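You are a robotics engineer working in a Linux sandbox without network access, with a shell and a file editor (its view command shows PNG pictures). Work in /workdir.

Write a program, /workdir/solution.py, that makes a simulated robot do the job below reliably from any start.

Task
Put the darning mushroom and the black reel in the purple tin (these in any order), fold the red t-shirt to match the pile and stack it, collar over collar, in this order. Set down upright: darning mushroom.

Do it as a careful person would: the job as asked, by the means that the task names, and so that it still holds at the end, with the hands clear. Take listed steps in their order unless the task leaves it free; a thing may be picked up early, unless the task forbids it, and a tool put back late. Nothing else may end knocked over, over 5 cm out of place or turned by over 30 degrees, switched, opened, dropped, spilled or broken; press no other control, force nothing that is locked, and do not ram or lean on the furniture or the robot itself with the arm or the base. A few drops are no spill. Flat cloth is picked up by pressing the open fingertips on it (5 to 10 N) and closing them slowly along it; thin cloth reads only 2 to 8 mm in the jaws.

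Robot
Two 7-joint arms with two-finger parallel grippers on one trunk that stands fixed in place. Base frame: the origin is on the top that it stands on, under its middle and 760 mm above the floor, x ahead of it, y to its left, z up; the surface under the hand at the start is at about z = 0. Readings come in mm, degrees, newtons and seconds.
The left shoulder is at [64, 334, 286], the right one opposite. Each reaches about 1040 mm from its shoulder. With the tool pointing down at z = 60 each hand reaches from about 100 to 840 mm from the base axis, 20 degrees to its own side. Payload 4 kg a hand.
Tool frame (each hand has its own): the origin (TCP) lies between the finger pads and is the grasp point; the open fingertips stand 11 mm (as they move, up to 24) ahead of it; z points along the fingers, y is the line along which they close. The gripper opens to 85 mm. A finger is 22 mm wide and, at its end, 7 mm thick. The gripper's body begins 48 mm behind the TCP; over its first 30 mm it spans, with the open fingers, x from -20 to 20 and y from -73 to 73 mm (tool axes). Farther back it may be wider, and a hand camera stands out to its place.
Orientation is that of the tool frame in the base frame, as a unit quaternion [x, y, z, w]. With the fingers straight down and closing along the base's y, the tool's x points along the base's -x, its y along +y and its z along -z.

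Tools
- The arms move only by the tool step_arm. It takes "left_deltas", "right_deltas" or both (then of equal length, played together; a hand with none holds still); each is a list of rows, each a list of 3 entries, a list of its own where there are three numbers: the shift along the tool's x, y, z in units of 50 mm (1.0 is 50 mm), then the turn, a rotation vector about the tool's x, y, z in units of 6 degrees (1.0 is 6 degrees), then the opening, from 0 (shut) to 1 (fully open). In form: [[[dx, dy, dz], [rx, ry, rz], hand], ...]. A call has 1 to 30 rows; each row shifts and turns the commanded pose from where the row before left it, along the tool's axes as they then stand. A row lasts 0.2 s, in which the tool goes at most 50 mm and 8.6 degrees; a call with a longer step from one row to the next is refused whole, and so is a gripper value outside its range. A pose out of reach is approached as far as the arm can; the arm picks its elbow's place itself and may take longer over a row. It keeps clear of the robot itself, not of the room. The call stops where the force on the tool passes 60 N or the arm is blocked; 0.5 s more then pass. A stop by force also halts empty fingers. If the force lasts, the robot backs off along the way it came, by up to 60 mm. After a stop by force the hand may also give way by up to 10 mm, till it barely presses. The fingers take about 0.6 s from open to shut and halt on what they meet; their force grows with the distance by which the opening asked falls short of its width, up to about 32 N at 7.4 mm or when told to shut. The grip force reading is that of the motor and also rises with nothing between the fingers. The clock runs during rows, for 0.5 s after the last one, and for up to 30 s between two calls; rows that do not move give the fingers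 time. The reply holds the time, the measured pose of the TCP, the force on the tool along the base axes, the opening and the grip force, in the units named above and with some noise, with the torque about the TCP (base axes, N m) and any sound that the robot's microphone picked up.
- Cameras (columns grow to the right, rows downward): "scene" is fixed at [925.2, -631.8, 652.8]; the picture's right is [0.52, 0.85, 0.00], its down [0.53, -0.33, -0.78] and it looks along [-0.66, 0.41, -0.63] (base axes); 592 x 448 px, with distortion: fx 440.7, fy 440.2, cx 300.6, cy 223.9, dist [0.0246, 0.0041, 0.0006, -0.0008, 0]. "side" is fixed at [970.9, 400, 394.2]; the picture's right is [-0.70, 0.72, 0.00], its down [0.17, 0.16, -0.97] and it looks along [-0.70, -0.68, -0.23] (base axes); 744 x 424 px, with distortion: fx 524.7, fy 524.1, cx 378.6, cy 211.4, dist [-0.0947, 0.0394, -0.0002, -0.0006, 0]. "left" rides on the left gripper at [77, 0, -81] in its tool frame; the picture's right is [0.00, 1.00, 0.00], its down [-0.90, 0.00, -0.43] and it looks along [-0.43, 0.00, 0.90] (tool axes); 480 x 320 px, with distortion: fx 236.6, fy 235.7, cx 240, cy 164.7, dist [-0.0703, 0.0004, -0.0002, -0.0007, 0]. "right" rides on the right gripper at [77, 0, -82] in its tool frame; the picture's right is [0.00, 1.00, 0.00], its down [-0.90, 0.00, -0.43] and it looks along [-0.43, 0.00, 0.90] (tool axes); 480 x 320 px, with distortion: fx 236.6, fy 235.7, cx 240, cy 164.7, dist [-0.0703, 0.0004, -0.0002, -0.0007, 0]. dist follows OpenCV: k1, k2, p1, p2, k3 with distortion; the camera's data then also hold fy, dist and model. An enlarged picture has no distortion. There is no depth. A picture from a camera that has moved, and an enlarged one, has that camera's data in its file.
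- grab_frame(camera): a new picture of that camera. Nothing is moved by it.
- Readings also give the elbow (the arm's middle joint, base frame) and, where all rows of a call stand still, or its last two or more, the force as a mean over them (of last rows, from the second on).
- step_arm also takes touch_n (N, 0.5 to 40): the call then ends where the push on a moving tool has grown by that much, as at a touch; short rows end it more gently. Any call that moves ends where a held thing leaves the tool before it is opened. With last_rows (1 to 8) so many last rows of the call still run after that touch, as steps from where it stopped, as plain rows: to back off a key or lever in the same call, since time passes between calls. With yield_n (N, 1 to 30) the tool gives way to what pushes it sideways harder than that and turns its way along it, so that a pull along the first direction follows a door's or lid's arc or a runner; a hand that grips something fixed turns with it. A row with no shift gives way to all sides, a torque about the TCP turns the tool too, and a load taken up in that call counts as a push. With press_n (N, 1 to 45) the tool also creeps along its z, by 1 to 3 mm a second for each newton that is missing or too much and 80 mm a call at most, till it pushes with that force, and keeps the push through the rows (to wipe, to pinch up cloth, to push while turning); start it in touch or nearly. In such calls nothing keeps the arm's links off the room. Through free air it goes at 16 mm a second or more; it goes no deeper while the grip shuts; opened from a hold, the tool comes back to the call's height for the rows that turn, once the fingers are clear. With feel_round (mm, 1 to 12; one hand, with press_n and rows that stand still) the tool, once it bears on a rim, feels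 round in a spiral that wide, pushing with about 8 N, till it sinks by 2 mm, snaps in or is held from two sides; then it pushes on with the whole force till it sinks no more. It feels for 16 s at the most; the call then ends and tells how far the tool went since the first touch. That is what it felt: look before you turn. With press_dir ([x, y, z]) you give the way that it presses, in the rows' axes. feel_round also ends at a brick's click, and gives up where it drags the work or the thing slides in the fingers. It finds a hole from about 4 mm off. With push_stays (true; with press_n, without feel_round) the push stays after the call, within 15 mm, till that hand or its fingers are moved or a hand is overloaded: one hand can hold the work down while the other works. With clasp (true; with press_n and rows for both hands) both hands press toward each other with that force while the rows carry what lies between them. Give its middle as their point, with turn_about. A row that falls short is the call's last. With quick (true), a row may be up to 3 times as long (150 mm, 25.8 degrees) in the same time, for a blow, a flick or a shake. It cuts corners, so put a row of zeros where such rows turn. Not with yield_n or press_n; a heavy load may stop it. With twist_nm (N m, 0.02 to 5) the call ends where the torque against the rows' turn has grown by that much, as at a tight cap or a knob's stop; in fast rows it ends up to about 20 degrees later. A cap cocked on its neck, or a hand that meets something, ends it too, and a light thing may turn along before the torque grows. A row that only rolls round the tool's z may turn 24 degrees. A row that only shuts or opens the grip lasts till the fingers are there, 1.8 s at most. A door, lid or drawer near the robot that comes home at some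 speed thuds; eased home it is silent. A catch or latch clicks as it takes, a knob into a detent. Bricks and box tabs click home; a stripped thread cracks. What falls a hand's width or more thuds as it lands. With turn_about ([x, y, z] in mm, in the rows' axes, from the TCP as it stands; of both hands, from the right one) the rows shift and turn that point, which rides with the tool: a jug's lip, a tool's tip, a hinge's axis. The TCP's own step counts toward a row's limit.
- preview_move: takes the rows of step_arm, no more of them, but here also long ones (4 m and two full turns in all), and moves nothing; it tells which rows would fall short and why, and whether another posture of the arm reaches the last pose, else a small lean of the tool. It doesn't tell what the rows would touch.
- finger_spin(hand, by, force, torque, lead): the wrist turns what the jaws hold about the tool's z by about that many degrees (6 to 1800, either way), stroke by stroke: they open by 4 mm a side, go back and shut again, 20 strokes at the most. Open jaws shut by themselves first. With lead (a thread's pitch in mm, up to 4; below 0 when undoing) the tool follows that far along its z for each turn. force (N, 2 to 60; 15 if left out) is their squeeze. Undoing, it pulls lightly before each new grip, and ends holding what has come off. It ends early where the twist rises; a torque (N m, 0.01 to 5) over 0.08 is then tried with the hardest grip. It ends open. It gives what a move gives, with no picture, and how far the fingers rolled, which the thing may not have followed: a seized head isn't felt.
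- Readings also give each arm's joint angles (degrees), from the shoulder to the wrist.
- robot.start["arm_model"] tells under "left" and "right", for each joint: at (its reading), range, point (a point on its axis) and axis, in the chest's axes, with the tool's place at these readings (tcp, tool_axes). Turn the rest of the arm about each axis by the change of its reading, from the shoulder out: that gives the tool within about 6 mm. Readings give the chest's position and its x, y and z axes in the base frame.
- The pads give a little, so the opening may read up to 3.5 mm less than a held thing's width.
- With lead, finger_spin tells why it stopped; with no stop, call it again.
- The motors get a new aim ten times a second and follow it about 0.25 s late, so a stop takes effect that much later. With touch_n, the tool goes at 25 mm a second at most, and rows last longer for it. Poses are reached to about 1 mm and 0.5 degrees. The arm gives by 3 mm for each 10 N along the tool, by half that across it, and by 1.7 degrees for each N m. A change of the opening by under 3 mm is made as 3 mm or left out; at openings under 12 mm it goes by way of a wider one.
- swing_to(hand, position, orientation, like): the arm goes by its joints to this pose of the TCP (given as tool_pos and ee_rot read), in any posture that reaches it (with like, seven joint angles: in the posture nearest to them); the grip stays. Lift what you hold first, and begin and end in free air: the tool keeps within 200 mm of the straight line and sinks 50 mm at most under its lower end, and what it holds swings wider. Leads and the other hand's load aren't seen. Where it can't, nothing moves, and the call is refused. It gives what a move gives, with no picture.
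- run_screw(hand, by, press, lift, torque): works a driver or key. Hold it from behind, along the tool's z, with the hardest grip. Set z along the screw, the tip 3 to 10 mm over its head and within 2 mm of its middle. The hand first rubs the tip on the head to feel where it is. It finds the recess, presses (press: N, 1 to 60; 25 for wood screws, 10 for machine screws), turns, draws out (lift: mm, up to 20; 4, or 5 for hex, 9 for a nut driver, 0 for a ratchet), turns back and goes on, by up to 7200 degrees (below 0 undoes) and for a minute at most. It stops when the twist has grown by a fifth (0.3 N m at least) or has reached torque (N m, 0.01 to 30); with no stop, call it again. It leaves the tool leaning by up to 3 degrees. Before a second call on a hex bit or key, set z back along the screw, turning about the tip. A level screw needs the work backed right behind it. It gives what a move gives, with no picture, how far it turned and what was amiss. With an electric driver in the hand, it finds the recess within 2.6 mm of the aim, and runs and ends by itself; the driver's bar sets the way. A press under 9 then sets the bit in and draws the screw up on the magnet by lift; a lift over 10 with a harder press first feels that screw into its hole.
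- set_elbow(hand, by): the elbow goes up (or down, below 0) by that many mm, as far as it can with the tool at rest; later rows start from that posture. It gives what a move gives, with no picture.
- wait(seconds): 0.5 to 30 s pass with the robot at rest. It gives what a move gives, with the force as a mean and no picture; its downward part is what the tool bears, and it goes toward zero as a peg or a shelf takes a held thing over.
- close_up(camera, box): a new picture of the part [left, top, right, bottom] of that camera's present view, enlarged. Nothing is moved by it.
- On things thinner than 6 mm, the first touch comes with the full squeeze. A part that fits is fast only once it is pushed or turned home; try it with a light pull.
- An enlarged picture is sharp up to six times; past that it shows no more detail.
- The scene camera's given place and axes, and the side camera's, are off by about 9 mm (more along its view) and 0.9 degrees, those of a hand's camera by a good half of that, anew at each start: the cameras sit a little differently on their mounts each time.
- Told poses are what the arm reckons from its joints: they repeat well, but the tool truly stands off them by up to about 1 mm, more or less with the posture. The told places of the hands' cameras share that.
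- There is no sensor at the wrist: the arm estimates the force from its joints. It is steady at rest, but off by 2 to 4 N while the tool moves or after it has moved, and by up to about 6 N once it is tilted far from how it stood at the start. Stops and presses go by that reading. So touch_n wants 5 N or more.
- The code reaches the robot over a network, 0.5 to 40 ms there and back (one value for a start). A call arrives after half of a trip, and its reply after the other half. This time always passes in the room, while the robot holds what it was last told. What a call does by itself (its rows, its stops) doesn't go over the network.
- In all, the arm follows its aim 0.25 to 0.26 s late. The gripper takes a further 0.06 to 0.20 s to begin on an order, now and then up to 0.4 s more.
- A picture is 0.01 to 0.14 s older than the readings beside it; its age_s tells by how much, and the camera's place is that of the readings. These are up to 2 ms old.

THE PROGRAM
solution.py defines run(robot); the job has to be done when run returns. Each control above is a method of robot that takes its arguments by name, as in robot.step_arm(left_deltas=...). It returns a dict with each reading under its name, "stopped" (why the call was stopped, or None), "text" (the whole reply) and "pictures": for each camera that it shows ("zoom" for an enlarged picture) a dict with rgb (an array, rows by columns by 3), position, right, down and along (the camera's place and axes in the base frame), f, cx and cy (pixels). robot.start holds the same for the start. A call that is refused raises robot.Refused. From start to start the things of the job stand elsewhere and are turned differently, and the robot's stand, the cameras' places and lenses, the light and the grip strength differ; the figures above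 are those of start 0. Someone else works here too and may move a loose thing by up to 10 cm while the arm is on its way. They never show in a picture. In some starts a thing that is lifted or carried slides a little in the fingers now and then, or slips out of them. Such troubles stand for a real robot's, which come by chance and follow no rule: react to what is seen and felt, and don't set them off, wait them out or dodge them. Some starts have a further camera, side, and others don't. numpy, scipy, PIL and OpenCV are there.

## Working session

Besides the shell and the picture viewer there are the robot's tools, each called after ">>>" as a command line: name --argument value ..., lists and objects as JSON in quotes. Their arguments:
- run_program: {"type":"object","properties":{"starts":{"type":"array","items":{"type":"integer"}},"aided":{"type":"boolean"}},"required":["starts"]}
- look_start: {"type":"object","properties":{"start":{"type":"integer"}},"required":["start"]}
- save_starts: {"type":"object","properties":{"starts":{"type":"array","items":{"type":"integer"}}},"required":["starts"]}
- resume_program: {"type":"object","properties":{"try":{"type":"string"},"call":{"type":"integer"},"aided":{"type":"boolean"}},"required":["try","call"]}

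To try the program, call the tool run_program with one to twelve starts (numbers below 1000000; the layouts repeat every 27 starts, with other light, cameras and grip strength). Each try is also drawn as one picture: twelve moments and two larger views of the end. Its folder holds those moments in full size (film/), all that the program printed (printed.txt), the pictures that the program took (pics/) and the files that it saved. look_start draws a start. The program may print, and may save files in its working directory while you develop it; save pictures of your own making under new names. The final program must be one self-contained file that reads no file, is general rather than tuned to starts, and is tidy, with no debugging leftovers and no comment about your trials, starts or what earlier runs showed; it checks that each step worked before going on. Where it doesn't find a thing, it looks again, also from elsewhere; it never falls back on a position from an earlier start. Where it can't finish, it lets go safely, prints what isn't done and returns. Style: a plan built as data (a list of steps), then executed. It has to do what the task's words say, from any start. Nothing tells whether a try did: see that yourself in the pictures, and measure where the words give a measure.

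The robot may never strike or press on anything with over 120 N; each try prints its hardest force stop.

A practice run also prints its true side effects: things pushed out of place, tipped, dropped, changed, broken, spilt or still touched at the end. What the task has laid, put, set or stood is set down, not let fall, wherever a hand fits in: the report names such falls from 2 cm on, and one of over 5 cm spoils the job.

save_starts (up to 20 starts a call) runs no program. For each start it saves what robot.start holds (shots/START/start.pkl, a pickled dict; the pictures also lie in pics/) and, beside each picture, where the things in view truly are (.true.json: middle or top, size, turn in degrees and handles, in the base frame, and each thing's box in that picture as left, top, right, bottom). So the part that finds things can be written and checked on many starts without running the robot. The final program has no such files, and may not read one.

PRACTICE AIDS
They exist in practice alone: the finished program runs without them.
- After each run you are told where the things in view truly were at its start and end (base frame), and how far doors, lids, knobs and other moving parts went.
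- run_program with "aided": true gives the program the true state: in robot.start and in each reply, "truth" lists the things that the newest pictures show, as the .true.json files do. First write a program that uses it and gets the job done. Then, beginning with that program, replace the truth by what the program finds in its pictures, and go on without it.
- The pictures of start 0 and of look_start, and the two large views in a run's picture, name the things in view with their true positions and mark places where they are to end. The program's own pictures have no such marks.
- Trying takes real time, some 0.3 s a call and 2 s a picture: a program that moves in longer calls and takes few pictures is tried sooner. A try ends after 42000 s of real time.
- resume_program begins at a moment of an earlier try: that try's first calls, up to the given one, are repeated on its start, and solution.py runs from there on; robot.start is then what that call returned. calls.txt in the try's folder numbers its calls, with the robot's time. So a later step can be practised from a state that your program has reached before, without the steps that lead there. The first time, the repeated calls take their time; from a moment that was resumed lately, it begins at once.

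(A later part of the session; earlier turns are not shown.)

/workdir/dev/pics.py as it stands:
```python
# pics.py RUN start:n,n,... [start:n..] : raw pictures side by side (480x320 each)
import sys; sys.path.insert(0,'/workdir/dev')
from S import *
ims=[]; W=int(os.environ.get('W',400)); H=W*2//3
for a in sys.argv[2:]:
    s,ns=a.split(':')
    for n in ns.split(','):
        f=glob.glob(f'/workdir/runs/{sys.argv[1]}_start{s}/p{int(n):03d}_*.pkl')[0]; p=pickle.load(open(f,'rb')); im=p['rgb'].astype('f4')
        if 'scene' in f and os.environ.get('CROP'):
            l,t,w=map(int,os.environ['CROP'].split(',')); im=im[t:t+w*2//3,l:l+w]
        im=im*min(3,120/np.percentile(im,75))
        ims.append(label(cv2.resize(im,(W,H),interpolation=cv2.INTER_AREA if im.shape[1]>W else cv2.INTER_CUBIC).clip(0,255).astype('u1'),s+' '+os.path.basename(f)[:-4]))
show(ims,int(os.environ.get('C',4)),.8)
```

```bash
cd /workdir; cat src/h_spread.py src/i_fold.py
```

```text
# ---------------------------------------------------------------- spreading the shirt

FURTHER_MOVE, STROKE, RUN_UP, MOST_MOVES = 5.0, 34.0, 100.0, 50
RELAY_PAIRS = [(a, b) for a, b in itertools.permutations(CORNERS, 2) if a[0] == b[0] or a[1] == b[1]]

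# The ground that the laid cloth covers, behind and beside the held line.
LINE_SHAPE = mirrored([(-30, 0), (120, 55), (250, 70), (390, 70), (505, 30)])
LONG_SHAPE = mirrored([(-15, 0), (-15, 120), (0, 255), (110, 240), (220, 200), (330, 155), (330, 0)])
DEEP_SHAPE = mirrored([(-20, 60), (-10, 170), (120, 200), (250, 235), (350, 220), (430, 170), (430, 0)])
FLAT_SHAPE = np.r_[PATTERN, mirrored([(0, 50), (0, 105), (85, 158), (170, 158)])]


def corner_grip(corner, pair):
    """The way from a corner of a held pair to its pinch, and the pinch's inward direction, in the shirt's frame."""
    name, side = corner
    if name == "cuff":
        return INSET * CORNER_INWARD[corner], CORNER_INWARD[corner]
    if pair[0][0] == pair[1][0]:
        return np.array([INSET, -18.0 * side]), np.array([1.0, 0.0])
    return np.array([18.0, -INSET * side]), np.array([0.0, -side])


def spots_of(pair, face):
    """Where two corners are pinched, in the frame of a shirt that lies face down (1) or face up (-1)."""
    return [(CORNERS[corner] + corner_grip(corner, pair)[0]) * [1, face] for corner in pair]


class Relay:
    """Laying the shirt flat by two of its corners, with a given face down."""

    def __init__(self, pair, face):
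        self.pair, self.face = pair, face
        self.finishes = face == 1 and any(name == "hem" for name, _ in pair)
        left, right = spots_of(pair, face)
        middle, trailing = (left + right) / 2, left_of(unit(right - left))
        self.side = np.sign(trailing @ (SHIRT_MIDDLE - middle))
        self.held = Frame(middle, self.side * trailing)
        self.span, self.shape = norm(left - right), self.held.local(FLAT_SHAPE)

    def result(self, frames):
        """The shirt's frames after it has been laid from these frames of the held line."""
        origin, ahead = (frames.at(*self.held.local(np.array(point))) for point in ((0.0, 0.0), (1.0, 0.0)))
        return Frame(origin, ahead - origin)


class Placer:
    """Finds where on the desk the shirt can be laid so that the next moves are in reach."""

    def __init__(self, desk, hands):
        self.desk, self.hands, self.planner = desk, hands, hands.planner
        self.relays = [Relay(pair, face) for pair in RELAY_PAIRS for face in (1, -1)]
        axes = toward(np.arange(0.0, 360, 10))
        self.frames = Frame(np.repeat(desk.places, len(axes), 0), np.tile(axes, (len(desk.places), 1)))
        self.samples = []
        self.sample_folds()
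        self.rankings = self.rank_relays()

    @staticmethod
    def spaced(frames, cost, count, distance, angle):
        """The cheapest frames, with their costs, that differ by that distance or that angle."""
        cost, chosen = cost.copy(), []
        while len(chosen) < count and cost.min() < np.inf:
            best = Frame(frames.origin[cost.argmin()], frames.axis[cost.argmin()])
            chosen.append((cost.min(), best))
            cost[(norm(frames.origin - best.origin) < distance) & (frames.axis @ best.axis > toward(angle)[0])] = np.inf
        return chosen

    def layings(self, hands, span, side, shape, overhang, run_up=0.0):
        """The better frames for the held line, with cloth of this shape trailing along their axes, and their costs."""
        frames, depth = self.frames, shape[:, 0].max()

        def reach(along, z):
            if len(hands) == 1:
                return self.planner.reach(hands[0], frames.at(along), z)
            return self.planner.reach_of_both(frames.at(along, side * span / 2), frames.at(along, -side * span / 2), z)

        cost = np.maximum(reach(0, 0), reach(*laying_profile(depth, run_up)[0]))
        keep = np.argsort(cost + self.desk.crowding(frames.at(depth * 0.9), 40))[:len(cost) // 5]
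        frames, cost = Frame(frames.origin[keep], frames.axis[keep]), cost[keep]
        cost += np.max([self.desk.crowding(frames.at(u, v), overhang) for u, v in shape], 0)
        cost += 0.3 * np.max([self.desk.crowding(frames.at(u + 40 + 0.5 * run_up, v), 250)
                              for u, v in shape if u > depth / 2], 0)
        return frames, cost

    def rank(self, hands, span, side, shape, afterwards, overhang):
        frames, cost = self.layings(hands, span, side, shape, overhang)
        return self.spaced(frames, cost + afterwards(frames), 3, 70, 18)

    def side_cost(self, frames):
        """A cost for folding in the sides of a shirt that lies in these frames."""
        return np.max([self.planner.reach_of_either(frames.at(u, side * v))
                       + self.desk.crowding(frames.at(u, side * v), -5)
                       for side in (1, -1) for u, v in ((10, 150), (325, 225), (430, 75))], 0)

    def end_cost(self, frame):
        """The cost of folding up the hem of a shirt in this frame and of stacking it."""
        top = NECK[0]
        hem, shoulders = [(0, HEM_HOLD), (0, -HEM_HOLD)], [(top - 3, COLLAR_HOLD), (top - 3, -COLLAR_HOLD)]
        moves = (self.hands.choose([move]) for move in (
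            hem_move(frame, hem, top), stack_move(frame, shoulders, top / 2 - 8, top, self.desk)))
        return max(move.cost if move else 5 * FEASIBLE for move in moves)

    def sample_folds(self):
        """Rates the last moves in frames all over the desk, and then more densely among the better ones."""
        frames = self.frames
        ends = [self.planner.reach_of_both(frames.at(u, HEM_HOLD), frames.at(u, -HEM_HOLD)) for u in (20, 400)]
        turn = np.abs(wrap(heading(frames.axis) - heading(self.desk.pile.axis)))
        cost = self.side_cost(frames) + np.max(ends, 0) + over(turn - 60, 15)
        for count, distance, angle in ((60, 45, 15), (30, 30, 8), (20, 20, 8)):
            self.samples += [(self.end_cost(frame), frame) for _, frame in self.spaced(frames, cost, count, distance, angle)]
            cost = self.folding_cost(frames)

    def folding_cost(self, frames):
        """A cost for folding and stacking a shirt that lies face down in these frames, from the samples around."""
        weights = np.array([np.exp(-(norm(frames.origin - frame.origin) / 30) ** 2
                                   - (norm(frames.axis - frame.axis) / 0.2) ** 2) for _, frame in self.samples])
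        costs = np.array([cost for cost, _ in self.samples])
        return self.side_cost(frames) + (costs @ weights + 0.03 * 5 * FEASIBLE) / (weights.sum(0) + 0.03)

    def rank_relays(self):
        """The best frames for each relay, rated with all the moves that have to follow it till the shirt is folded."""
        layings, picks, costs = {}, {}, {}
        for relay in self.relays:
            layings[relay] = frames, cost = self.layings(HANDS, relay.span, relay.side, relay.shape, -10, RUN_UP)
            result = relay.result(frames)
            picks[relay] = {pair: self.planner.reach_of_both(*(result.at(*spot) for spot in spots_of(pair, relay.face)))
                            for pair in RELAY_PAIRS}
            costs[relay] = cost + (self.folding_cost(result) if relay.finishes else np.inf)
        for _ in range(3):
            least = {relay: cost.min() for relay, cost in costs.items()}
            for relay, (_, cost) in layings.items():
                onward = np.min([picks[relay][other.pair] + least[other] for other in self.relays], 0)
                costs[relay] = np.minimum(costs[relay], cost + FURTHER_MOVE + onward)
        self.least_cost = min(cost.min() for cost in costs.values())
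        return {relay: self.spaced(layings[relay][0], cost - self.least_cost, 4, 70, 18) for relay, cost in costs.items()}

    def line_frames(self, hand):
        def afterwards(frames):
            ends = frames.at(0), frames.at(460)
            return np.minimum(self.planner.reach_of_both(*ends), self.planner.reach_of_both(*ends[::-1]))
        if hand not in self.rankings:
            self.rankings[hand] = self.rank([hand], 0, 1, LINE_SHAPE, afterwards, -45)
        return self.rankings[hand]

    def sheet_frames(self, span, side, shape):
        def afterwards(frames):
            far = shape[:, 0].max() - 30
            return 0.4 * self.planner.reach_of_both(frames.at(far, side * 150), frames.at(far, -side * 150))
        if (span, side) not in self.rankings:
            self.rankings[span, side] = self.rank(HANDS, span, side, shape, afterwards, -30)
        return self.rankings[span, side]


class Spreader:
    """Turns the heap into a flat shirt, face down, one looked-at move after the other."""

    def __init__(self, shirt):
        self.shirt, self.desk, self.hands = shirt, shirt.desk, shirt.hands
        self.placer = Placer(shirt.desk, shirt.hands)
        self.last, self.blind_lays, self.doubts, self.tried = None, 0, 0, []

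    def laying(self, holds, span, side, shape, ranking, extra, relay=None):
        for cost, frame in ranking:
            course = laying_course(holds, span, frame, side, shape[:, 0].max(), RUN_UP if relay else 0)
            lift, top = (np.array(list(points.values()))[:, :2] for points, _ in course[:2])
            sweep = self.desk.crowding(np.r_[lift, (lift + top) / 2], 200).max()
            yield Move(holds, course, -STROKE * frame.axis, np.array([frame.at(u, v) for u, v in shape]), span,
                       0.7 * cost + extra + 0.3 * sweep, relay)

    def hold_at(self, tip):
        spot = tip.point + INSET * tip.inward
        return Hold(spot, tip.inward, self.desk.level(spot))

    def usable(self, *tips):
        """Whether one hand can pinch this tip, or the left and the right hand these two."""
        return all(self.desk.overhang(tip.point) < 5 for tip in tips) and (
            len(tips) == 1 or self.hands.planner.reach_of_both(*(tip.point for tip in tips)) < 14)

    def drags(self, cloth):
        """Hanging the shirt from one tip and drawing it out into a line."""
        tips = [tip for tip in cloth.tips() if self.usable(tip)][:4]
        if len(tips) < 2:
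            others = (cloth.tip_at(point) for point in cloth.outline[::len(cloth.outline) // 6])
            tips += filter(self.usable, others)
        for tip, hand in itertools.product(tips, HANDS):
            yield from self.laying({hand: self.hold_at(tip)}, 0, 1, LINE_SHAPE, self.placer.line_frames(hand),
                                   40 * (tip.share - 0.2) + 0.5)

    def stretches(self, tips, extra):
        """Stretching the shirt between two tips, whichever corners they may be."""
        span, shape = (470, LONG_SHAPE) if norm(tips[0].point - tips[1].point) > 345 else (290, DEEP_SHAPE)
        for order, side in itertools.product(itertools.permutations(tips), (1, -1)):
            if self.usable(*order):
                holds = {hand: self.hold_at(tip) for hand, tip in zip(HANDS, order)}
                yield from self.laying(holds, span, side, shape, self.placer.sheet_frames(span, side, shape), extra)

    def untanglings(self, cloth):
        """The two ends of a line; after a stretch, the tip that hung lowest and one of those that were held."""
        tips = cloth.tips()
        if self.last is None or len(tips) < 2 or self.blind_lays >= 3:
            return
        held = [pose[:2] for pose in self.last.path[-1].values()]
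        near = [min(tips, key=lambda tip: norm(tip.point - spot) + 150 * tip.share) for spot in held]
        if len(held) == 1:
            far = max(tips, key=lambda tip: norm(tip.point - held[0]) - 200 * tip.share)
        else:
            line = Frame(held[0], unit(held[1] - held[0]))
            far = max(tips, key=lambda tip: abs(line.local(tip.point)[1]) - 500 * tip.share)
        for tip, thickness in zip(near, self.hands.thicknesses):
            if norm(tip.point - far.point) > (300 if len(held) == 1 else 170):
                yield from self.stretches((tip, far), 15 * tip.share + 0.8 * thickness - 7)

    def relayings(self, cloth, lie, frame, face):
        """Laying the shirt flat by two neighbouring corners that are in sight."""
        corners = cloth.corners(lie, frame)
        for relay in self.placer.relays:
            pair = [(name, side * face) for name, side in relay.pair]
            if all(corner in corners for corner in pair) and self.usable(*(corners[corner] for corner in pair)):
                holds, doubt = {}, 2.0 * self.tried.count(set(relay.pair)) ** 2
                for hand, corner in zip(HANDS, pair):
                    tip, (offset, inward) = corners[corner], map(frame.turned, corner_grip(corner, pair))
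                    holds[hand] = self.hold_at(tip)
                    if corner[0] == "hem" and cloth.distance(tip.point + offset) < -9:
                        holds[hand] = replace(holds[hand], spot=tip.point + offset, inward=inward)
                    doubt += over(norm(tip.point - frame.at(*CORNERS[corner])) - 15, 16)
                yield from self.laying(holds, relay.span + 12, relay.side, relay.shape, self.placer.rankings[relay],
                                       doubt, relay)

    def can_be_folded(self, cloth, frame):
        """Whether the shirt lies smooth and in reach; each refusal makes the next verdict milder."""
        cost = self.placer.side_cost(frame) + self.placer.end_cost(frame)
        self.doubts = min(self.doubts + 1, 8)
        return max(cloth.roughness(frame), cost / (2.6 * FEASIBLE)) < 0.8 + 0.08 * self.doubts

    def spread(self):
        """Gives the frame of the flat shirt."""
        self.last = None
        while self.hands.moves_made < MOST_MOVES:
            cloth, move = self.shirt.look(), None
            lie, frame = cloth.recognise()
            if lie:
                face = self.last.relay.face if lie.folded and self.last and self.last.relay else 1
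                if cloth.distance(frame.at(NAPE[0] - 30)) < 0 and self.shirt.shows_front(frame):
                    face = -1
                if face == 1 and not lie.folded and self.can_be_folded(cloth, frame):
                    self.tried = []
                    return frame
            untanglings, self.last = list(self.untanglings(cloth)), None
            if lie:
                move = self.shirt.handle(self.relayings(cloth, lie, frame, face), cloth, 6 * FEASIBLE)
                self.tried += [set(move.relay.pair)] if move else []
            if move is None:
                move = self.shirt.handle(untanglings, cloth, 3 * FEASIBLE)
                self.blind_lays += 1
            if move is None:
                move, self.blind_lays, self.tried = self.shirt.handle(self.drags(cloth), cloth, 8 * FEASIBLE), 0, []
            if move is None:
                raise Trouble("the shirt lies out of reach")
            self.last = move
        raise Trouble("the shirt does not come to lie flat")


# ---------------------------------------------------------------- folding and stacking

HEM_HOLD, COLLAR_HOLD, COLLAR_INSET, HEM_SHORT, FOLD_SLACK, FRONT_SEAM = 73.0, 63.0, 58.0, 36.0, 6.0, 0.06


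def hem_move(frame, edges, top):
    """Turns the hem, which the hands meet at these places of the frame, over to just short of the top."""
    holds, landings, half = {}, {}, (edges[0][1] - edges[1][1]) / 2
    for hand, (along, across), side in zip(HANDS, edges, (1, -1)):
        holds[hand] = Hold(frame.at(along + INSET, across), frame.axis, 0, 4, leeway=20, least_gap=2.2)
        landings[hand] = np.r_[frame.at(top - HEM_SHORT - INSET, side * half), 22]
    return Move(holds, folding_course(holds, landings), STROKE * frame.axis)


def stack_move(frame, edges, crease, top, desk, face=1):
    """Lifts the folded shirt by its shoulders and its hem and lays it face up on the pile, the crease first."""
    holds, pile, ground = {}, desk.pile, desk.level(frame.at(top - 100))
    for hand, (along, across) in zip(HANDS, edges[::face]):
        holds[hand] = Hold(frame.at(along - COLLAR_INSET, across), -frame.axis, ground, 7, 15, COLLAR_INSET, 3.0)
    along, across = np.mean(edges, 0)
    depth = along - COLLAR_INSET - crease
    line = Frame(pile.at((top - crease) / 2 - depth, face * across), pile.axis)
    course = laying_course(holds, edges[0][1] - edges[1][1], line, 1, depth, 30, PILE_TOP + 10)
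    return Move(holds, course, -(COLLAR_INSET + 6) * pile.axis, corners_of(pile, *desk.pile_size))


class Shirt:
    """Spreads, folds and stacks the red t-shirt; its frame runs from the middle of the hem to the collar."""

    def __init__(self, eyes, desk):
        self.eyes, self.desk, self.hands = eyes, desk, ClothHands(eyes)
        self.spreader = Spreader(self)
        self.expected = ring(desk.shirt_place, 140)
        self.frame = self.hand = self.view = None

    def look(self, z=5.0):
        self.hand, self.view, sheet, mask = self.eyes.inspect(is_red, z, 0.2 * SHIRT_AREA, self.expected)
        cloth = Cloth(sheet, mask, self.view.from_above(sheet, z)[0])
        self.expected = cloth.outline[::len(cloth.outline) // 14]
        return cloth

    def shows_front(self, frame, z=5.0):
        collar = corners_of(Frame(frame.at(NAPE[0] - 45), frame.axis), 170, 200)
        close = self.eyes.close_up(self.hand, self.view, at_level(collar, z))
        return neckline(close, Frame(frame.at(NAPE[0]), frame.axis), z, is_red) > FRONT_SEAM

    def handle(self, moves, cloth, limit):
        move = self.hands.make(moves, cloth, limit)
        if move and move.outcome is not None:
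            self.expected = move.outcome
        return move

    def spread(self):
        self.frame = self.spreader.spread()

    def crease(self, cloth, side):
        """How far from the middle this side is to be creased, given how wide the other side has come out."""
        half = self.desk.pile_size[1] / 2
        along, across = (self.frame.local(cloth.outline) * [1, -side]).T
        other = np.median(across[between(along, 100, 370) & (across > 0)])
        return half + (np.clip(half - other, -5, 10) if other < half + 30 else 0)

    def flap_holds(self, cloth, side, crease):
        """Holds on what lies beyond the side crease: the sleeve and the hem's corner, or else the farthest bulge."""
        along, across = (self.frame.local(cloth.outline) * [1, side]).T
        beyond = across - crease

        def hold(u):
            edge = across[np.abs(along - u) < 7].max()
            return Hold(self.frame.at(u, side * (edge - INSET + 2)), -side * left_of(self.frame.axis))

        if beyond.max() < 17:
            return []
        corner = (across - along).argmax()
        sleeve = np.where(along > 240, across - 0.2 * np.abs(along - 325), 0).argmax()
        if beyond[corner] > 25 and beyond[sleeve] > 25:
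            return [hold(along[sleeve]), hold(along[corner] + 15)]
        farthest = along[beyond > beyond.max() - 4]
        return [hold(max(np.median(farthest), along[corner] + 15))]

    def flap_move(self, holds, crease):
        """Turns the holds over the crease; a sleeve lands higher, as it comes to lie on more cloth."""
        landings, crease = {}, crease + FOLD_SLACK
        for hand, hold in holds.items():
            along, across = self.frame.local(hold.spot)
            place = self.frame.at(along, np.sign(across) * (crease - max(abs(across) - crease, 16)))
            landings[hand] = np.r_[place, 23 if along > 240 else 15]
        return Move(holds, folding_course(holds, landings), STROKE * next(iter(holds.values())).inward)

    def check_length(self, cloth):
        (hem, _), (top, _) = cloth.extent(self.frame)
        if abs(hem - 10) > 40 or abs(top - NECK[0] + 5) > 35:
            raise Untidy("the shirt has shifted")

    def fold_side(self, side):
        for _ in range(5):
            cloth = self.look()
            self.check_length(cloth)
            crease = self.crease(cloth, side)
            holds = self.flap_holds(cloth, side, crease)
            if not holds:
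                return
            both = [self.flap_move(dict(zip(HANDS, order)), crease) for order in itertools.permutations(holds, 2)]
            single = [self.flap_move({hand: holds[0]}, crease) for hand in HANDS]
            if not (self.handle(both, cloth, 2.5 * FEASIBLE) or self.handle(single, cloth, 6 * FEASIBLE)):
                raise Untidy("a side of the shirt lies out of reach")
        raise Untidy("a side of the shirt does not stay folded in")

    def folded(self, cloth, length):
        """Sets the frame on the folded shirt's middle line; gives its lower and upper end, if it is square."""
        inner = cloth.sheet.distance(opened(cloth.mask, 10)) < 1
        box = rectangle(cloth.sheet, inner)[0]
        axis = toward(heading(self.frame.axis) + wrap(heading(box.axis) - heading(self.frame.axis), 90))
        self.frame = Frame(box.origin - axis * self.frame.local(box.origin)[0], axis)
        least, most = cloth.extent(self.frame)
        size = most - least
        if (np.abs(size - [length, self.desk.pile_size[1]]) > [0.1 * length, 22]).any():
            raise Untidy("the folded shirt is not of the pile's size")
        if cloth.sheet.area(cloth.mask) < 0.84 * size.prod():
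            raise Untidy("the folded shirt is not square")
        return least[0], most[0]

    def hem_edges(self, cloth):
        """Where in the frame the left and the right pinch meet the hem."""
        along, across = self.frame.local(cloth.points).T
        near = between(along - along.min(), 30, 60)
        places = [side * min(np.percentile(side * across[near], 98) - 16, HEM_HOLD) for side in (1, -1)]
        return [(along[np.abs(across - place) < 6].min(), place) for place in places]

    def collar_edges(self, cloth):
        """Where in the frame the left and the right pinch meet the shoulders, just beside the neck."""
        along, across = self.frame.local(cloth.points).T
        neck = np.percentile(across[along > along.max() - 16], [2, 98]).mean().clip(-14, 14)
        return [(along[np.abs(across - place) < 6].max(), place) for place in neck + np.array([1, -1]) * COLLAR_HOLD]

    def fold_hem(self):
        cloth = self.look(8)
        if np.ptp(cloth.extent(self.frame)[:, 0]) > 0.75 * NECK[0]:
            top = self.folded(cloth, NECK[0] - 10)[1]
            if not self.handle([hem_move(self.frame, self.hem_edges(cloth), top)], cloth, 6 * FEASIBLE):
                raise Untidy("the hem lies out of reach")
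            cloth = self.look(12)
        self.folded(cloth, self.desk.pile_size[0])

    def stack(self):
        if not self.desk.level(self.expected.mean(0)):
            self.desk.find_pile(corners_of(self.desk.pile, *self.desk.pile_size))
            self.expected = corners_of(Frame(self.frame.at(330), self.frame.axis), *self.desk.pile_size)
            self.put_on_pile(self.look(12), 1)
        pile, half = self.desk.pile, self.desk.pile_size / 2
        for attempt in range(3):
            cloth = self.look(PILE_TOP + 10)
            self.frame = Frame(pile.at(NECK[0] - half[0]), -pile.axis)
            if np.abs(cloth.extent(pile) - [-half, half]).max() < 16 + 3 * attempt:
                self.folded(cloth, self.desk.pile_size[0])
                return
            if attempt < 2:
                self.put_on_pile(cloth, -1)
        raise Untidy("the shirt does not lie square on the pile")

    def put_on_pile(self, cloth, face):
        crease, top = self.folded(cloth, self.desk.pile_size[0])
        if not self.handle([stack_move(self.frame, self.collar_edges(cloth), crease, top, self.desk, face)], cloth, 6 * FEASIBLE):
            raise Untidy("the folded shirt cannot be carried to the pile")
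```

```bash
cd /workdir; W=400 C=4 python3 dev/pics.py 022 13:20,21,22,23,26,27,29,30,33,34,35,36,39,40,48,49,50,51; ls runs/022*; 
```

```text
calls.txt
film
film.png
log.txt
p000_start_left.pkl
p001_start_right.pkl
p002_look_right.pkl
p003_look_right.pkl
p004_look_right.note
p004_look_right.pkl
p005_pinch_left.note
p005_pinch_left.pkl
p006_pinch_right.note
p006_pinch_right.pkl
p007_pinch_left.pkl
p008_pinch_right.pkl
p009_letgo_scene.pkl
p010_letgo_left.pkl
p011_letgo_right.pkl
p012_letgo_left.pkl
p013_letgo_right.pkl
p014_look_right.pkl
p015_look_right.note
p015_look_right.pkl
p016_pinch_left.note
p016_pinch_left.pkl
p017_pinch_left.pkl
p018_pinch_right.note
p018_pinch_right.pkl
p019_pinch_right.pkl
p020_start_zleft.pkl
p021_start_zright.pkl
p022_start_zleft.pkl
p023_start_zright.pkl
p024_start_left.pkl
p025_start_right.pkl
p026_start_scene.pkl
p027_start_zscene.pkl
p028_start_side.pkl
p029_start_zside.pkl
p030_start_scene.pkl
p031_start_left.pkl
p032_start_right.pkl
p033_start_zscene.pkl
p034_start_zside.pkl
p035_start_zleft.pkl
p036_start_zright.pkl
p037_start_left.pkl
p038_start_right.pkl
p039_start_zscene.pkl
p040_start_zside.pkl
p041_letgo_scene.pkl
p042_letgo_left.pkl
p043_letgo_right.pkl
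p044_letgo_left.pkl
p045_letgo_right.pkl
p046_start_left.pkl
p047_start_right.pkl
p048_start_zscene.pkl
p049_start_zside.pkl
p050_look_left.note
p050_look_left.pkl
p051_start_zleft.pkl
p052_end_scene.pkl
p053_end_side.pkl
pics
printed.txt
solution.py
```

View /workdir/view/a.png

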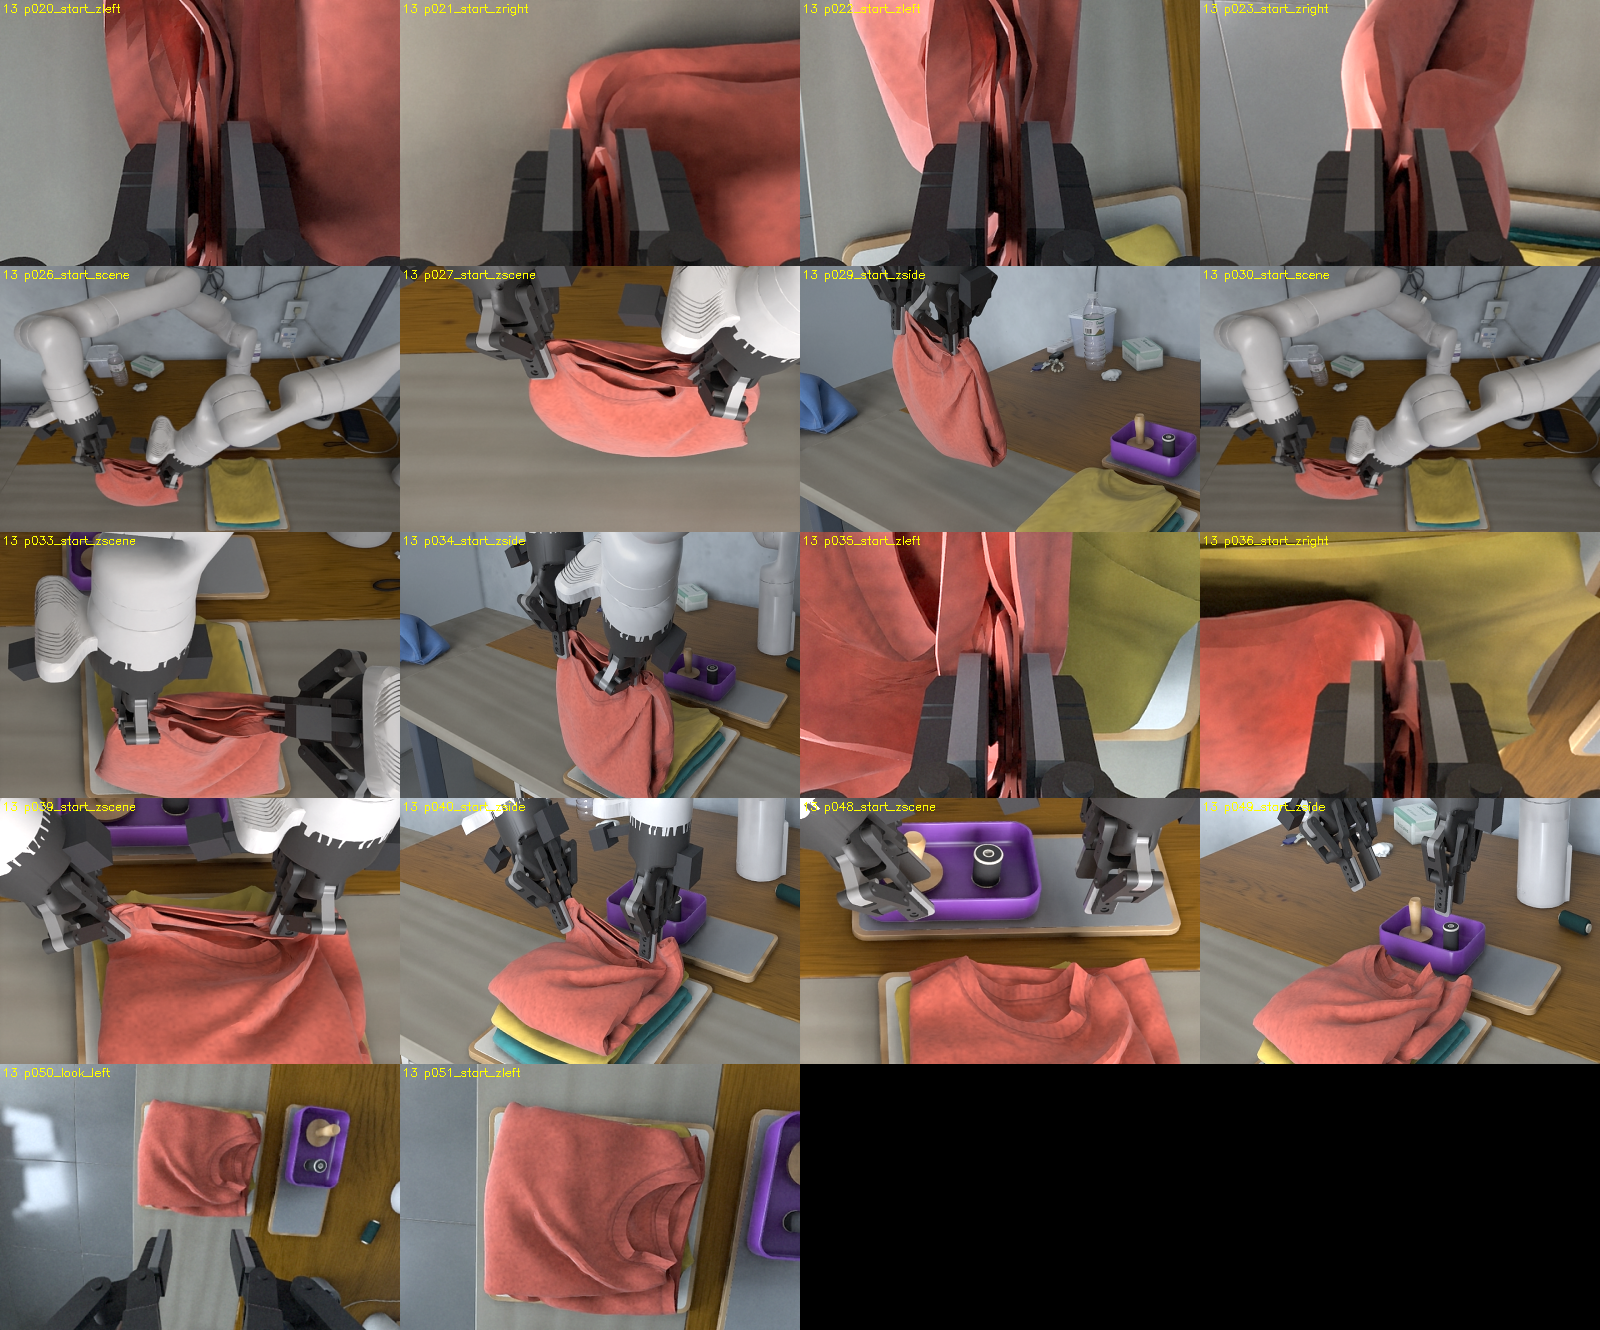

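```bash
cd /workdir; cat runs/022*/log.txt | cut -c1-220 | tail -70; cat dev/hooks.py
```

```text
  . look t=342.1 swing [5s] r [553 -335 245 -49 8 -10] F[0 0 0] g40.4 j[13 21 9 89 8 63 -57] like[7 21 0 89 0 63 -56]
  . look t=344.0 swing [5s] r [521 -307 239 -50 13 -18] F[0 0 1] g40.4 j[31 17 17 100 19 57 -74] like[18 17 0 99 0 59 -68]
  . look t=345.9 swing [6s] r [540 -341 326 -50 8 -10] F[-1 1 -1] g40.4 j[13 17 10 80 8 75 -55] like[6 17 0 80 0 76 -56]
LOOK p004_look_right.pkl t=345.9 wall=27 spread 0.52 truth [[454, -549, 10], [401, -473, 23], [653, -321, 8], [674, -312, 31], [746, -238, 2]] 0.54 42.0
FOLDED 430 [[1, -97], [438, 97]] pile [[-394, -467], [48, -232]] area 788 ridges 0.59
   -> [415, -505] 39 [[1, -97], [438, 97]] fill 0.93
CHOSE cost 2.4 span 0 left [389, -433] in 39 -> [665, -212, 29] right [485, -543] in 39 -> [756, -326, 24] stroke 39 cpu 0.2
  . ready t=349.1 swing [9s] r [469 -556 180 -51 4 4] F[0 0 0] g40.4 j[-34 26 -1 94 -6 59 -16] like[-33 26 0 94 0 59 -19]
  . ready t=353.0 swing [11s] l [378 -451 180 -51 31 -29] F[1 0 1] g40.8 j[83 56 17 53 15 36 -35] like[76 55 0 53 0 40 -25]
  . ready t=354.3 n3 [4s] l [378 -451 77 -51 31 -29] F[-1 1 0] g40.8 j[84 63 20 58 15 26 -41] | r [469 -556 69 -51 4 4] F[-1 0 -2] g40.4 j[-34 35 -2 102 -7 42 -14] 
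  PREVIEW 12 every row is in reach
PINCH {'left': (4, 2.2), 'right': (4, 2.2)}
CORR p005_pinch_left.pkl [0, -8]
CORR p006_pinch_right.pkl [0, -7]
  . pinch t=355.5 n2 [3s] l [378 -460 39 -51 31 -29] F[0 0 1] g40.8 j[84 68 21 56 15 24 -43] | r [469 -563 31 -51 4 4] F[-2 1 0] g40.4 j[-35 39 -2 103 -7 36 -12] 
  . pinch t=358.0 n8 [51s] l [378 -460 11 -52 27 -33] F[0 0 2] g40.8 j[81 68 17 60 14 15 -41] | r [470 -563 3 -51 1 0] F[0 0 3] g40.4 j[-28 43 3 102 -4 35 -17] 
  ! stopped in row 8 (right hand): the force on the tool changed by as much as was asked; the commanded pose now lies on the row's line, as far along as the tool got
  . pinch t=358.9 n2 [31s] l [377 -460 10 -51 27 -32] F[0 2 9] g40.8 j[81 68 17 59 14 16 -41] 
  . pinch t=360.2 n2 [46s] r [470 -563 3 -51 1 1] F[0 0 4] g40.4 j[-28 43 3 101 -5 35 -17] 
  ! stopped in row 2 (right hand): the force on the tool changed by as much as was asked; the commanded pose now lies on the row's line, as far along as the tool got
  . pinch t=361.5 n4 [45s] l [377 -461 11 -51 34 -26] F[-2 3 6] g40.8 j[87 72 25 51 15 28 -46] | r [468 -563 2 -51 7 6] F[-2 2 7] g40.8 j[-40 43 -6 105 -10 30 -8] 
SEAT {'left': [4.7, 0.7], 'right': [4.9, -0.6]}
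  . pinch t=363.8 n9 [79s] l [391 -450 11 -51 38 -24] F[-1 0 6] g4.4 j[88 74 28 50 16 31 -48] | r [482 -552 3 -51 12 9] F[-4 -1 5] g5.6 j[-46 44 -12 106 -13 28 -3] 
TIPS shut left z[4.5, 1.9] cmd[1.7, -0.9] pitch 14.7 lean -42 F6 g4.4 | right z[3.9, 0.7] cmd[1.9, -0.9] pitch 14.6 lean -0 F5 g5.6
  . carry t=369.2 n20 [149s] l [664 -212 27 -51 12 -28] F[-1 0 2] g2.9 j[29 67 -17 52 -1 36 19] | r [755 -327 20 -51 6 5] F[-1 0 0] g5.2 j[-2 63 2 51 -8 61 -46] 
  . letgo t=373.3 n11 [76s] l [692 -190 93 -51 12 -28] F[0 0 1] g29.6 j[27 64 -18 46 -1 46 21] | r [783 -304 89 -51 6 5] F[0 0 -1] g30.0 j[0 64 2 36 -8 74 -49] 
  . look t=375.1 n2 [5s] l [692 -191 179 -51 13 -35] F[-1 0 1] g29.6 j[22 58 -24 48 -5 47 24] | r [782 -304 179 -51 13 5] F[-1 1 0] g30.0 j[0 52 2 45 -7 70 -49] 
  . look t=378.5 swing [10s] l [493 80 420 -30 7 0] F[-1 0 1] g29.6 j[31 22 -2 54 5 98 -2] like[33 22 0 53 0 98 -3]
  . look t=380.9 swing [6s] r [610 -243 243 -57 15 -15] F[1 0 1] g30.0 j[30 28 15 82 14 62 -80] like[21 28 0 81 0 64 -78]
  . look t=382.5 n1 [4s] l [493 80 420 -30 7 0] F[-1 0 1] g29.6 j[31 22 -2 54 5 98 -2] | r [609 -243 244 -57 15 -16] F[1 0 0] g40.0 j[30 28 15 82 14 62 -80] 
  . look t=384.9 swing [6s] r [632 -264 329 -57 7 -11] F[0 -1 -1] g40.0 j[16 34 6 53 8 88 -68] like[14 34 0 53 0 89 -71]
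LOOK p015_look_right.pkl t=384.9 wall=579 spread 0.28 truth [[765, -285, 6], [691, -216, 18], [652, -324, 7], [674, -312, 28], [745, -242, 2]] 0.3 37.0
FOLDED 223 [[209, -99], [435, 105]] pile [[-187, -468], [46, -258]] area 418 ridges 0.64
   -> [420, -511] 41 [[211, -100], [435, 100]] fill 0.93
CHOSE cost 5.3 span 0 left [664, -223] in -139 -> [371, 3, 72] right [748, -317] in -139 -> [462, -83, 76] stroke -133 cpu 0.5
  . ready t=387.7 swing [6s] r [748 -317 180 -49 14 0] F[0 2 0] g40.0 j[1 46 0 58 0 62 -50] like[1 46 0 58 0 62 -51]
  . ready t=391.1 swing [11s] l [698 -205 180 -49 15 -33] F[0 1 0] g29.6 j[28 57 -12 46 -12 46 24] like[33 57 0 46 0 48 17]
  . ready t=392.8 n3 [6s] l [699 -205 69 -49 15 -26] F[0 2 1] g74.0 j[33 65 -7 45 -9 42 20] | r [747 -317 90 -49 7 0] F[1 0 0] g74.8 j[1 56 1 53 -1 64 -50] 
  PREVIEW 22 every row is in reach
PINCH {'left': (7, 3.0)}
CORR p016_pinch_left.pkl [2, -3]
  . pinch t=393.9 n2 [6s] l [700 -208 32 -49 15 -26] F[0 2 2] g74.0 j[33 68 -8 45 -9 39 21] 
  . pinch t=396.0 n8 [43s] l [700 -211 3 -49 20 -23] F[-2 0 9] g75.1 j[36 69 -3 48 -7 33 17] 
  . pinch t=397.3 n4 [32s] l [704 -207 2 -49 15 -27] F[1 0 10] g75.1 j[32 72 -9 44 -9 37 23] 
SEAT {'left': [6.5, -0.2]}
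  . pinch t=400.9 n15 [96s] l [679 -228 11 -49 9 -32] F[3 3 11] g8.1 j[29 72 -15 43 -12 41 26] 
TIPS shut left z[6.6, 3.1] cmd[3.5, 0.0] pitch 14.1 lean 31 F11 g8.1
  . start t=402.4 n5 [50s] l [665 -220 19 -50 28 -21] F[0 0 2] g7.5 j[48 63 8 63 -5 20 8] | r [782 -300 67 -49 8 -17] F[-1 0 -1] g74.8 j[14 66 11 38 8 72 -61] 
PINCH {'right': (7, 3.0)}
CORR p018_pinch_right.pkl [-3, 0]
  . pinch t=403.6 n2 [39s] r [779 -300 29 -49 8 -17] F[0 0 0] g74.8 j[14 68 12 42 8 67 -62] 
  . pinch t=406.0 n8 [88s] r [780 -300 2 -49 12 -14] F[0 -1 1] g74.8 j[13 66 11 52 7 54 -63] 
  ! stopped in row 8 (right hand): the force on the tool changed by as much as was asked; the commanded pose now lies on the row's line, as far along as the tool got
  . pinch t=407.3 n4 [47s] r [780 -299 -1 -49 6 -19] F[-1 0 4] g75.1 j[14 73 12 35 8 71 -63] 
SEAT {'right': [8.6, -1.4]}
  . pinch t=410.9 n15 [120s] r [753 -321 10 -49 1 -24] F[2 1 5] g8.1 j[15 74 14 33 10 78 -62] 
TIPS shut right z[7.7, 3.8] cmd[5.6, 2.1] pitch 15.0 lean 18 F5 g8.1
  . start t=413.5 n10 [79s] l [631 -96 253 -48 7 -28] F[-1 0 0] g7.2 j[20 44 -17 56 -9 61 21] | r [717 -188 252 -48 6 14] F[0 2 -2] g7.2 j[4 47 -4 42 -10 82 -54] 
  . start t=417.3 n14 [141s] l [484 123 203 -44 0 -42] F[0 2 1] g7.2 j[-23 30 -30 104 -35 52 64] | r [575 37 203 -44 0 0] F[0 2 -1] g7.2 j[36 50 2 45 -1 86 -79] 
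  . start t=420.2 n10 [148s] l [371 2 72 -44 4 -5] F[0 -1 2] g7.2 j[50 31 5 110 -5 33 2] | r [462 -83 76 -44 -22 21] F[0 2 -1] g7.5 j[6 48 -14 85 -18 65 -51] 
  . letgo t=423.4 n11 [97s] l [327 -43 138 -44 4 -4] F[0 0 0] g30.4 j[60 25 6 104 -3 45 -8] | r [418 -130 142 -44 -22 21] F[1 1 -2] g30.4 j[1 36 -14 94 -18 69 -48] 
  . look t=424.4 n1 [3s] l [327 -43 179 -44 4 -4] F[-1 1 0] g30.4 j[61 22 9 100 -3 52 -8] 
  . look t=426.4 swing [6s] l [407 35 296 -40 10 -8] F[-2 1 0] g30.4 j[40 10 0 94 0 62 0] like[40 10 0 94 0 62 0]
  . look t=429.6 swing [10s] r [427 -232 420 15 0 0] F[2 1 -2] g30.4 j[13 10 -2 71 0 100 0] like[15 10 0 71 0 100 0]
  . look t=430.5 n1 [2s] l [407 35 296 -40 10 -8] F[-2 1 0] g40.4 j[40 10 0 94 0 63 0] | r [427 -232 420 15 0 0] F[2 1 -1] g30.4 j[13 10 -2 71 0 100 0] 
LOOK p050_look_left.pkl t=430.5 wall=1687 spread 0.25 truth [[400, -96, 70], [353, -24, 62], [474, 31, 77], [459, 10, 55], [391, -51, 63]] 0.27 92.0
RESULT [[-106, -93], [111, 108]]
END t 430.5 wall 1690


# ================================================================ development hooks
import builtins, pickle, time, traceback
MOCK = globals().get("MOCK", False)
DEV = dict(n=0, tag="start", job=None, truth=None, t0=time.time(), time=0)
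np.set_printoptions(precision=0, suppress=True, linewidth=250)
def log(*a):
    with open("log.txt", "a") as f: builtins.print(*a, file=f)
def ints(v): return np.rint(np.asarray(v, float)).astype(int).tolist()
def print(*a): log("##", *a); builtins.print(*a)
class Spy:
    def __init__(s, robot): s.r = robot; s.start = robot.start; s.Refused = robot.Refused
    def report(s, r, hands, what, t, goals):
        DEV["time"] = r["time"]; parts = []
        for h in hands:
            parts.append(f"{h[0]} {ints(DEV['job'].arms.measured(h, 0)[:6])} F{ints(r[h + '_ft_force'])} g{r[h + '_finger_gap']} j{ints(r[h + '_joint angles'])}".replace(", ", " "))
        log(f"  . {DEV['tag']} t={r['time']} {what} [{time.time() - t:.0f}s]", " | ".join(parts), goals)
        for l in r["text"].split("\n"):
            if l and not l.startswith(("left_", "right_", "time", "chest")) and "joints allow" not in l: log("  !", l[:260])
    def step_arm(s, **kw):
        if time.time() - DEV["t0"] > DEV.get("limit", 14000): raise RuntimeError("dev time limit")
        t = time.time(); r = s.r.step_arm(**kw); DEV["job"].arms.reply = r
        s.report(r, [h for h in HANDS if h + "_deltas" in kw], f"n{len(kw.get('left_deltas') or kw.get('right_deltas'))}", t, "")
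        return r
    def swing_to(s, **kw):
        t = time.time()
        try: r = s.r.swing_to(**kw)
        except s.Refused as e: log("  ! swing refused", kw["hand"], ints(kw["position"]), ints(kw["like"]), str(e)[:200]); raise
        DEV["job"].arms.reply = r; s.report(r, [kw["hand"]], "swing", t, "like" + str(ints(kw["like"])).replace(", ", " "))
        return r
    def preview_move(s, **kw):
        try: r = s.r.preview_move(**kw)
        except s.Refused as e: log("  ! preview refused", str(e)[:200]); raise
        log("  PREVIEW", len(kw.get('left_deltas') or kw.get('right_deltas')), r["text"][:420].replace("\n", " / ")); return r
    def keep(s, r, key, name):
        p = dict(r["pictures"][key]); p["truth"] = r.get("truth"); p["time"] = DEV["time"]
        cam = name.lstrip("z"); p["gains"] = DEV["job"].eyes.gains[cam]; p["offset"] = np.array(DEV["job"].eyes.offsets.get(cam, np.zeros(3)))
        if DEV["job"]: p["pose"] = {h: moved(DEV["job"].arms.now(h), gap=DEV["job"].arms.gap(h)) for h in HANDS}
        DEV["file"] = f"p{DEV['n']:03d}_{DEV['tag']}_{name}.pkl"
        pickle.dump(p, open(DEV["file"], "wb")); DEV["n"] += 1
        for t in r.get("truth") or []:
            if "centre" in t or "own_corners" in t: DEV.setdefault("things", {})[t["name"]] = t
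        return r
    def grab_frame(s, camera): return s.keep(s.r.grab_frame(camera=camera), camera, camera)
    def close_up(s, camera, box): return s.keep(s.r.close_up(camera=camera, box=box), "zoom", "z" + camera)
def snap(*cams):
    for c in cams:
        if c in DEV["spy"].start["pictures"] and not MOCK: DEV["spy"].grab_frame(c)
def hook(cls, name, tag=None, before=None, after=None):
    f = getattr(cls, name)
    def g(*a, **k):
        old = DEV["tag"]; DEV["tag"] = tag or old; t = time.process_time()
        try:
            if before: before(*a, **k)
            r = f(*a, **k); DEV["cpu"] = time.process_time() - t
            if after: after(r, *a, **k)
            return r
        except Trouble as e:
            if tag: log("  trouble in", name, e)
            raise
        finally: DEV["tag"] = old
    setattr(cls, name, g)
def true(name): return DEV.get("things", {}).get(name, {})
def shirt_truth():
    t = true("red t-shirt")
    return np.array(t["own_corners"] + [t["neck"]], float) if t else None
def true_face():
    C = shirt_truth()
    if C is None: return 0
    cross = lambda a, b, c: (b[0] - a[0]) * (c[1] - a[1]) - (b[1] - a[1]) * (c[0] - a[0])
    return int(np.sign(sum(cross(C[0], C[i], C[i + 1]) for i in (1, 2)) + cross(C[2], C[4], C[3]))) * (1 if MOCK else FACE_SIGN)
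FACE_SIGN = -1
def note(**kw): pickle.dump(kw, open(DEV["file"][:-4] + ".note", "wb"))
def after_look(c, shirt, *a):
    C = shirt_truth(); note(outline=c.outline)
    log(f"LOOK {DEV['file']} t={DEV['time']} wall={time.time() - DEV['t0']:.0f} spread {c.spread:.2f} truth", None if C is None else ints(C), true("red t-shirt").get("lies_open"), true("red t-shirt").get("top_z"))
hook(Job, "__init__", after=lambda r, job, robot: DEV.update(job=job))
def after_desk(r, d, eyes, tin):
    log("DESK", ints(d.pile.origin), ints(heading(d.pile.axis)), ints(d.pile_size), "true", true("folded yellow t-shirt").get("centre"), true("folded yellow t-shirt").get("yaw"), "places", len(d.places))
    pickle.dump(dict(corner=d.sheet.corner, clear=d.clearances.astype("f2"), pile=(d.pile.origin, d.pile.axis), size=d.pile_size, places=d.places), open("desk.note", "wb"))
hook(Desk, "__init__", "desk", after=after_desk)
hook(Desk, "find_pile", "pile")
hook(Tin, "look_for", "things")
hook(Tin, "approach", "approach")
hook(Tin, "stow", "stow")
hook(Tin, "track", after=lambda r, tin, v: log("TIN", DEV["file"], ints(tin.frame.origin), ints(heading(tin.frame.axis)), "true", true("purple tin").get("centre"), true("purple tin").get("yaw")))
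hook(Tin, "locate", after=lambda r, tin, t, v, near, radius: log("FIND", DEV["file"], t.name, r, ints(tin.places.get(t, [0, 0])), round(float(t.find(v, tin.places[t], 15, tin.level(tin.places[t]))[1]), 2) if r else "", "true", true(t.name).get("centre"), true(t.name).get("tilt")))
hook(Shirt, "look", "look", after=after_look)
hook(Eyes, "calibrate", "cal", after=lambda r, e: log("CAL", {h: ints(o) for h, o in e.offsets.items()}))
hook(Cloth, "recognise", after=lambda r, c: log("LIE", r[0] and (LIES.index(r[0]), ints(r[1].origin), ints(heading(r[1].axis)), round(float(c.fit(r[0])[0]), 1), list(c.corners(*r)))))
def after_verdict(r, s, c, f):
    e = PATTERN_SHEET.read(LIES[0].errors, f.local(c.outline))
    log("VERDICT", r, f"rough {c.roughness(f):.2f} (mean {e.mean():.1f} p96 {np.percentile(e, 96):.0f} ridges {c.ridges():.2f}) side {s.placer.side_cost(f):.1f} end {s.placer.end_cost(f):.1f} least {s.placer.least_cost:.1f}")
hook(Spreader, "can_be_folded", after=after_verdict)
_neckline = neckline
def neckline(view, nape, z, colour):
    r = _neckline(view, nape, z, colour); log("NECK", DEV["file"], round(float(r), 3), "true face", true_face() if colour is is_red else "")
    if colour is is_red: note(nape=(nape.origin, nape.axis), z=z, face=true_face())
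    if MOCK: return float(true_face() == -1) if colour is is_red else float(nape.axis @ MOCK_COLLAR > 0)
    return r
hook(Shirt, "shows_front", "face")
def before_folded(s, c, length): log("FOLDED", ints(length), ints(c.extent(s.frame)), "pile", ints(c.extent(s.desk.pile)), "area", ints(c.sheet.area(c.mask) / 100), "ridges", round(float(c.ridges()), 2))
hook(Shirt, "folded", before=before_folded, after=lambda r, s, c, length: log("   ->", ints(s.frame.origin), ints(heading(s.frame.axis)), ints(c.extent(s.frame)), "fill", round(float(c.sheet.area(c.mask) / np.ptp(c.extent(s.frame), axis=0).prod()), 2)))
hook(Shirt, "stack", after=lambda r, s: (s.shows_front(Frame(s.frame.at(s.folded(s.look(PILE_TOP + 10), 229)[1] - NECK[0]), s.frame.axis), PILE_TOP + 12)))
hook(Placer, "__init__", after=lambda r, p, *a: log("PLACER cpu", round(DEV["cpu"], 1), "least", round(float(p.least_cost), 1)))
hook(Placer, "end_cost", "rate")
hook(ClothHands, "choose", after=lambda m, *a: DEV["tag"] != "rate" and log("CHOSE", m and f"cost {m.cost:.1f} span {m.span:.0f} " + " ".join(f"{h} {ints(o.spot)} in {ints(heading(o.inward))} -> {ints(m.path[-1][h][:3])}" for h, o in m.holds.items()) + f" stroke {ints(heading(m.stroke))}", f"cpu {DEV['cpu']:.1f}"))
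hook(ClothHands, "correction", after=lambda r, s, hand, hold, cloth: (note(spot=hold.spot + r, inward=hold.inward, outline=cloth.outline + r), log("CORR", DEV["file"], ints(r))))
hook(ClothHands, "pinch", "pinch", before=lambda s, holds, poses, c: log("PINCH", {h: (o.thickness, o.least_gap) for h, o in holds.items()}), after=lambda r, s, holds, poses, c: snap(*holds))
hook(ClothHands, "stretch", "stretch", after=lambda r, s, span: log("STRETCH", ints(span), "->", ints(r)))
hook(ClothHands, "perform", "carry")
hook(ClothHands, "get_ready", "ready", after=lambda r, *a: r or log("NOT READY"))
hook(ClothHands, "let_go", "letgo", before=lambda s, hands, stroke: snap("scene", *hands), after=lambda r, s, hands, stroke: snap(*hands))
hook(Job, "let_go", "recover", before=lambda job: snap("scene", "side"))
for _n in ("drags", "relayings"): hook(Spreader, _n, before=lambda *a, _n=_n: log("TRY", _n))
for _n in ("fold_side", "fold_hem", "stack"): hook(Shirt, _n, before=lambda s, *a, _n=_n: log("STEP", _n, *a))
_run = run
def run(robot):
    DEV["spy"] = Spy(robot)
    if "setup" in globals(): setup(robot)
    try: _run(DEV["spy"])
    except Exception: log(traceback.format_exc()); builtins.print(traceback.format_exc()[-600:])
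    DEV["tag"] = "end"; snap("scene", "side"); log("END t", DEV["time"], "wall", round(time.time() - DEV["t0"]))

def tips_log(what, holds):
    arms = DEV["job"].arms
    log("TIPS", what, " | ".join(f"{h} z{np.round(o.heights(moved(arms.now(h), gap=arms.gap(h))), 1).tolist()} cmd{np.round(o.heights(arms.pose[h]), 1).tolist()} pitch {arms.now(h)[TILT] @ o.inward:.1f} lean {arms.now(h)[TILT] @ left_of(o.inward):.0f} F{arms.force(h)[2]:.0f} g{arms.gap(h)}" for h, o in holds.items()))
hook(ClothHands, "press_on", after=lambda r, s, holds, poses, force: log("SEAT", {h: np.round(o.heights(r[h]) + GIVE * force, 1).tolist() for h, o in holds.items()}))
hook(ClothHands, "pinch", after=lambda r, s, holds, poses, c: tips_log("shut", holds))
```

```bash
cd /workdir; W=780 C=2 python3 dev/pics.py 022 13:15,29,40,49,51,53
```

```text
(no output)
```

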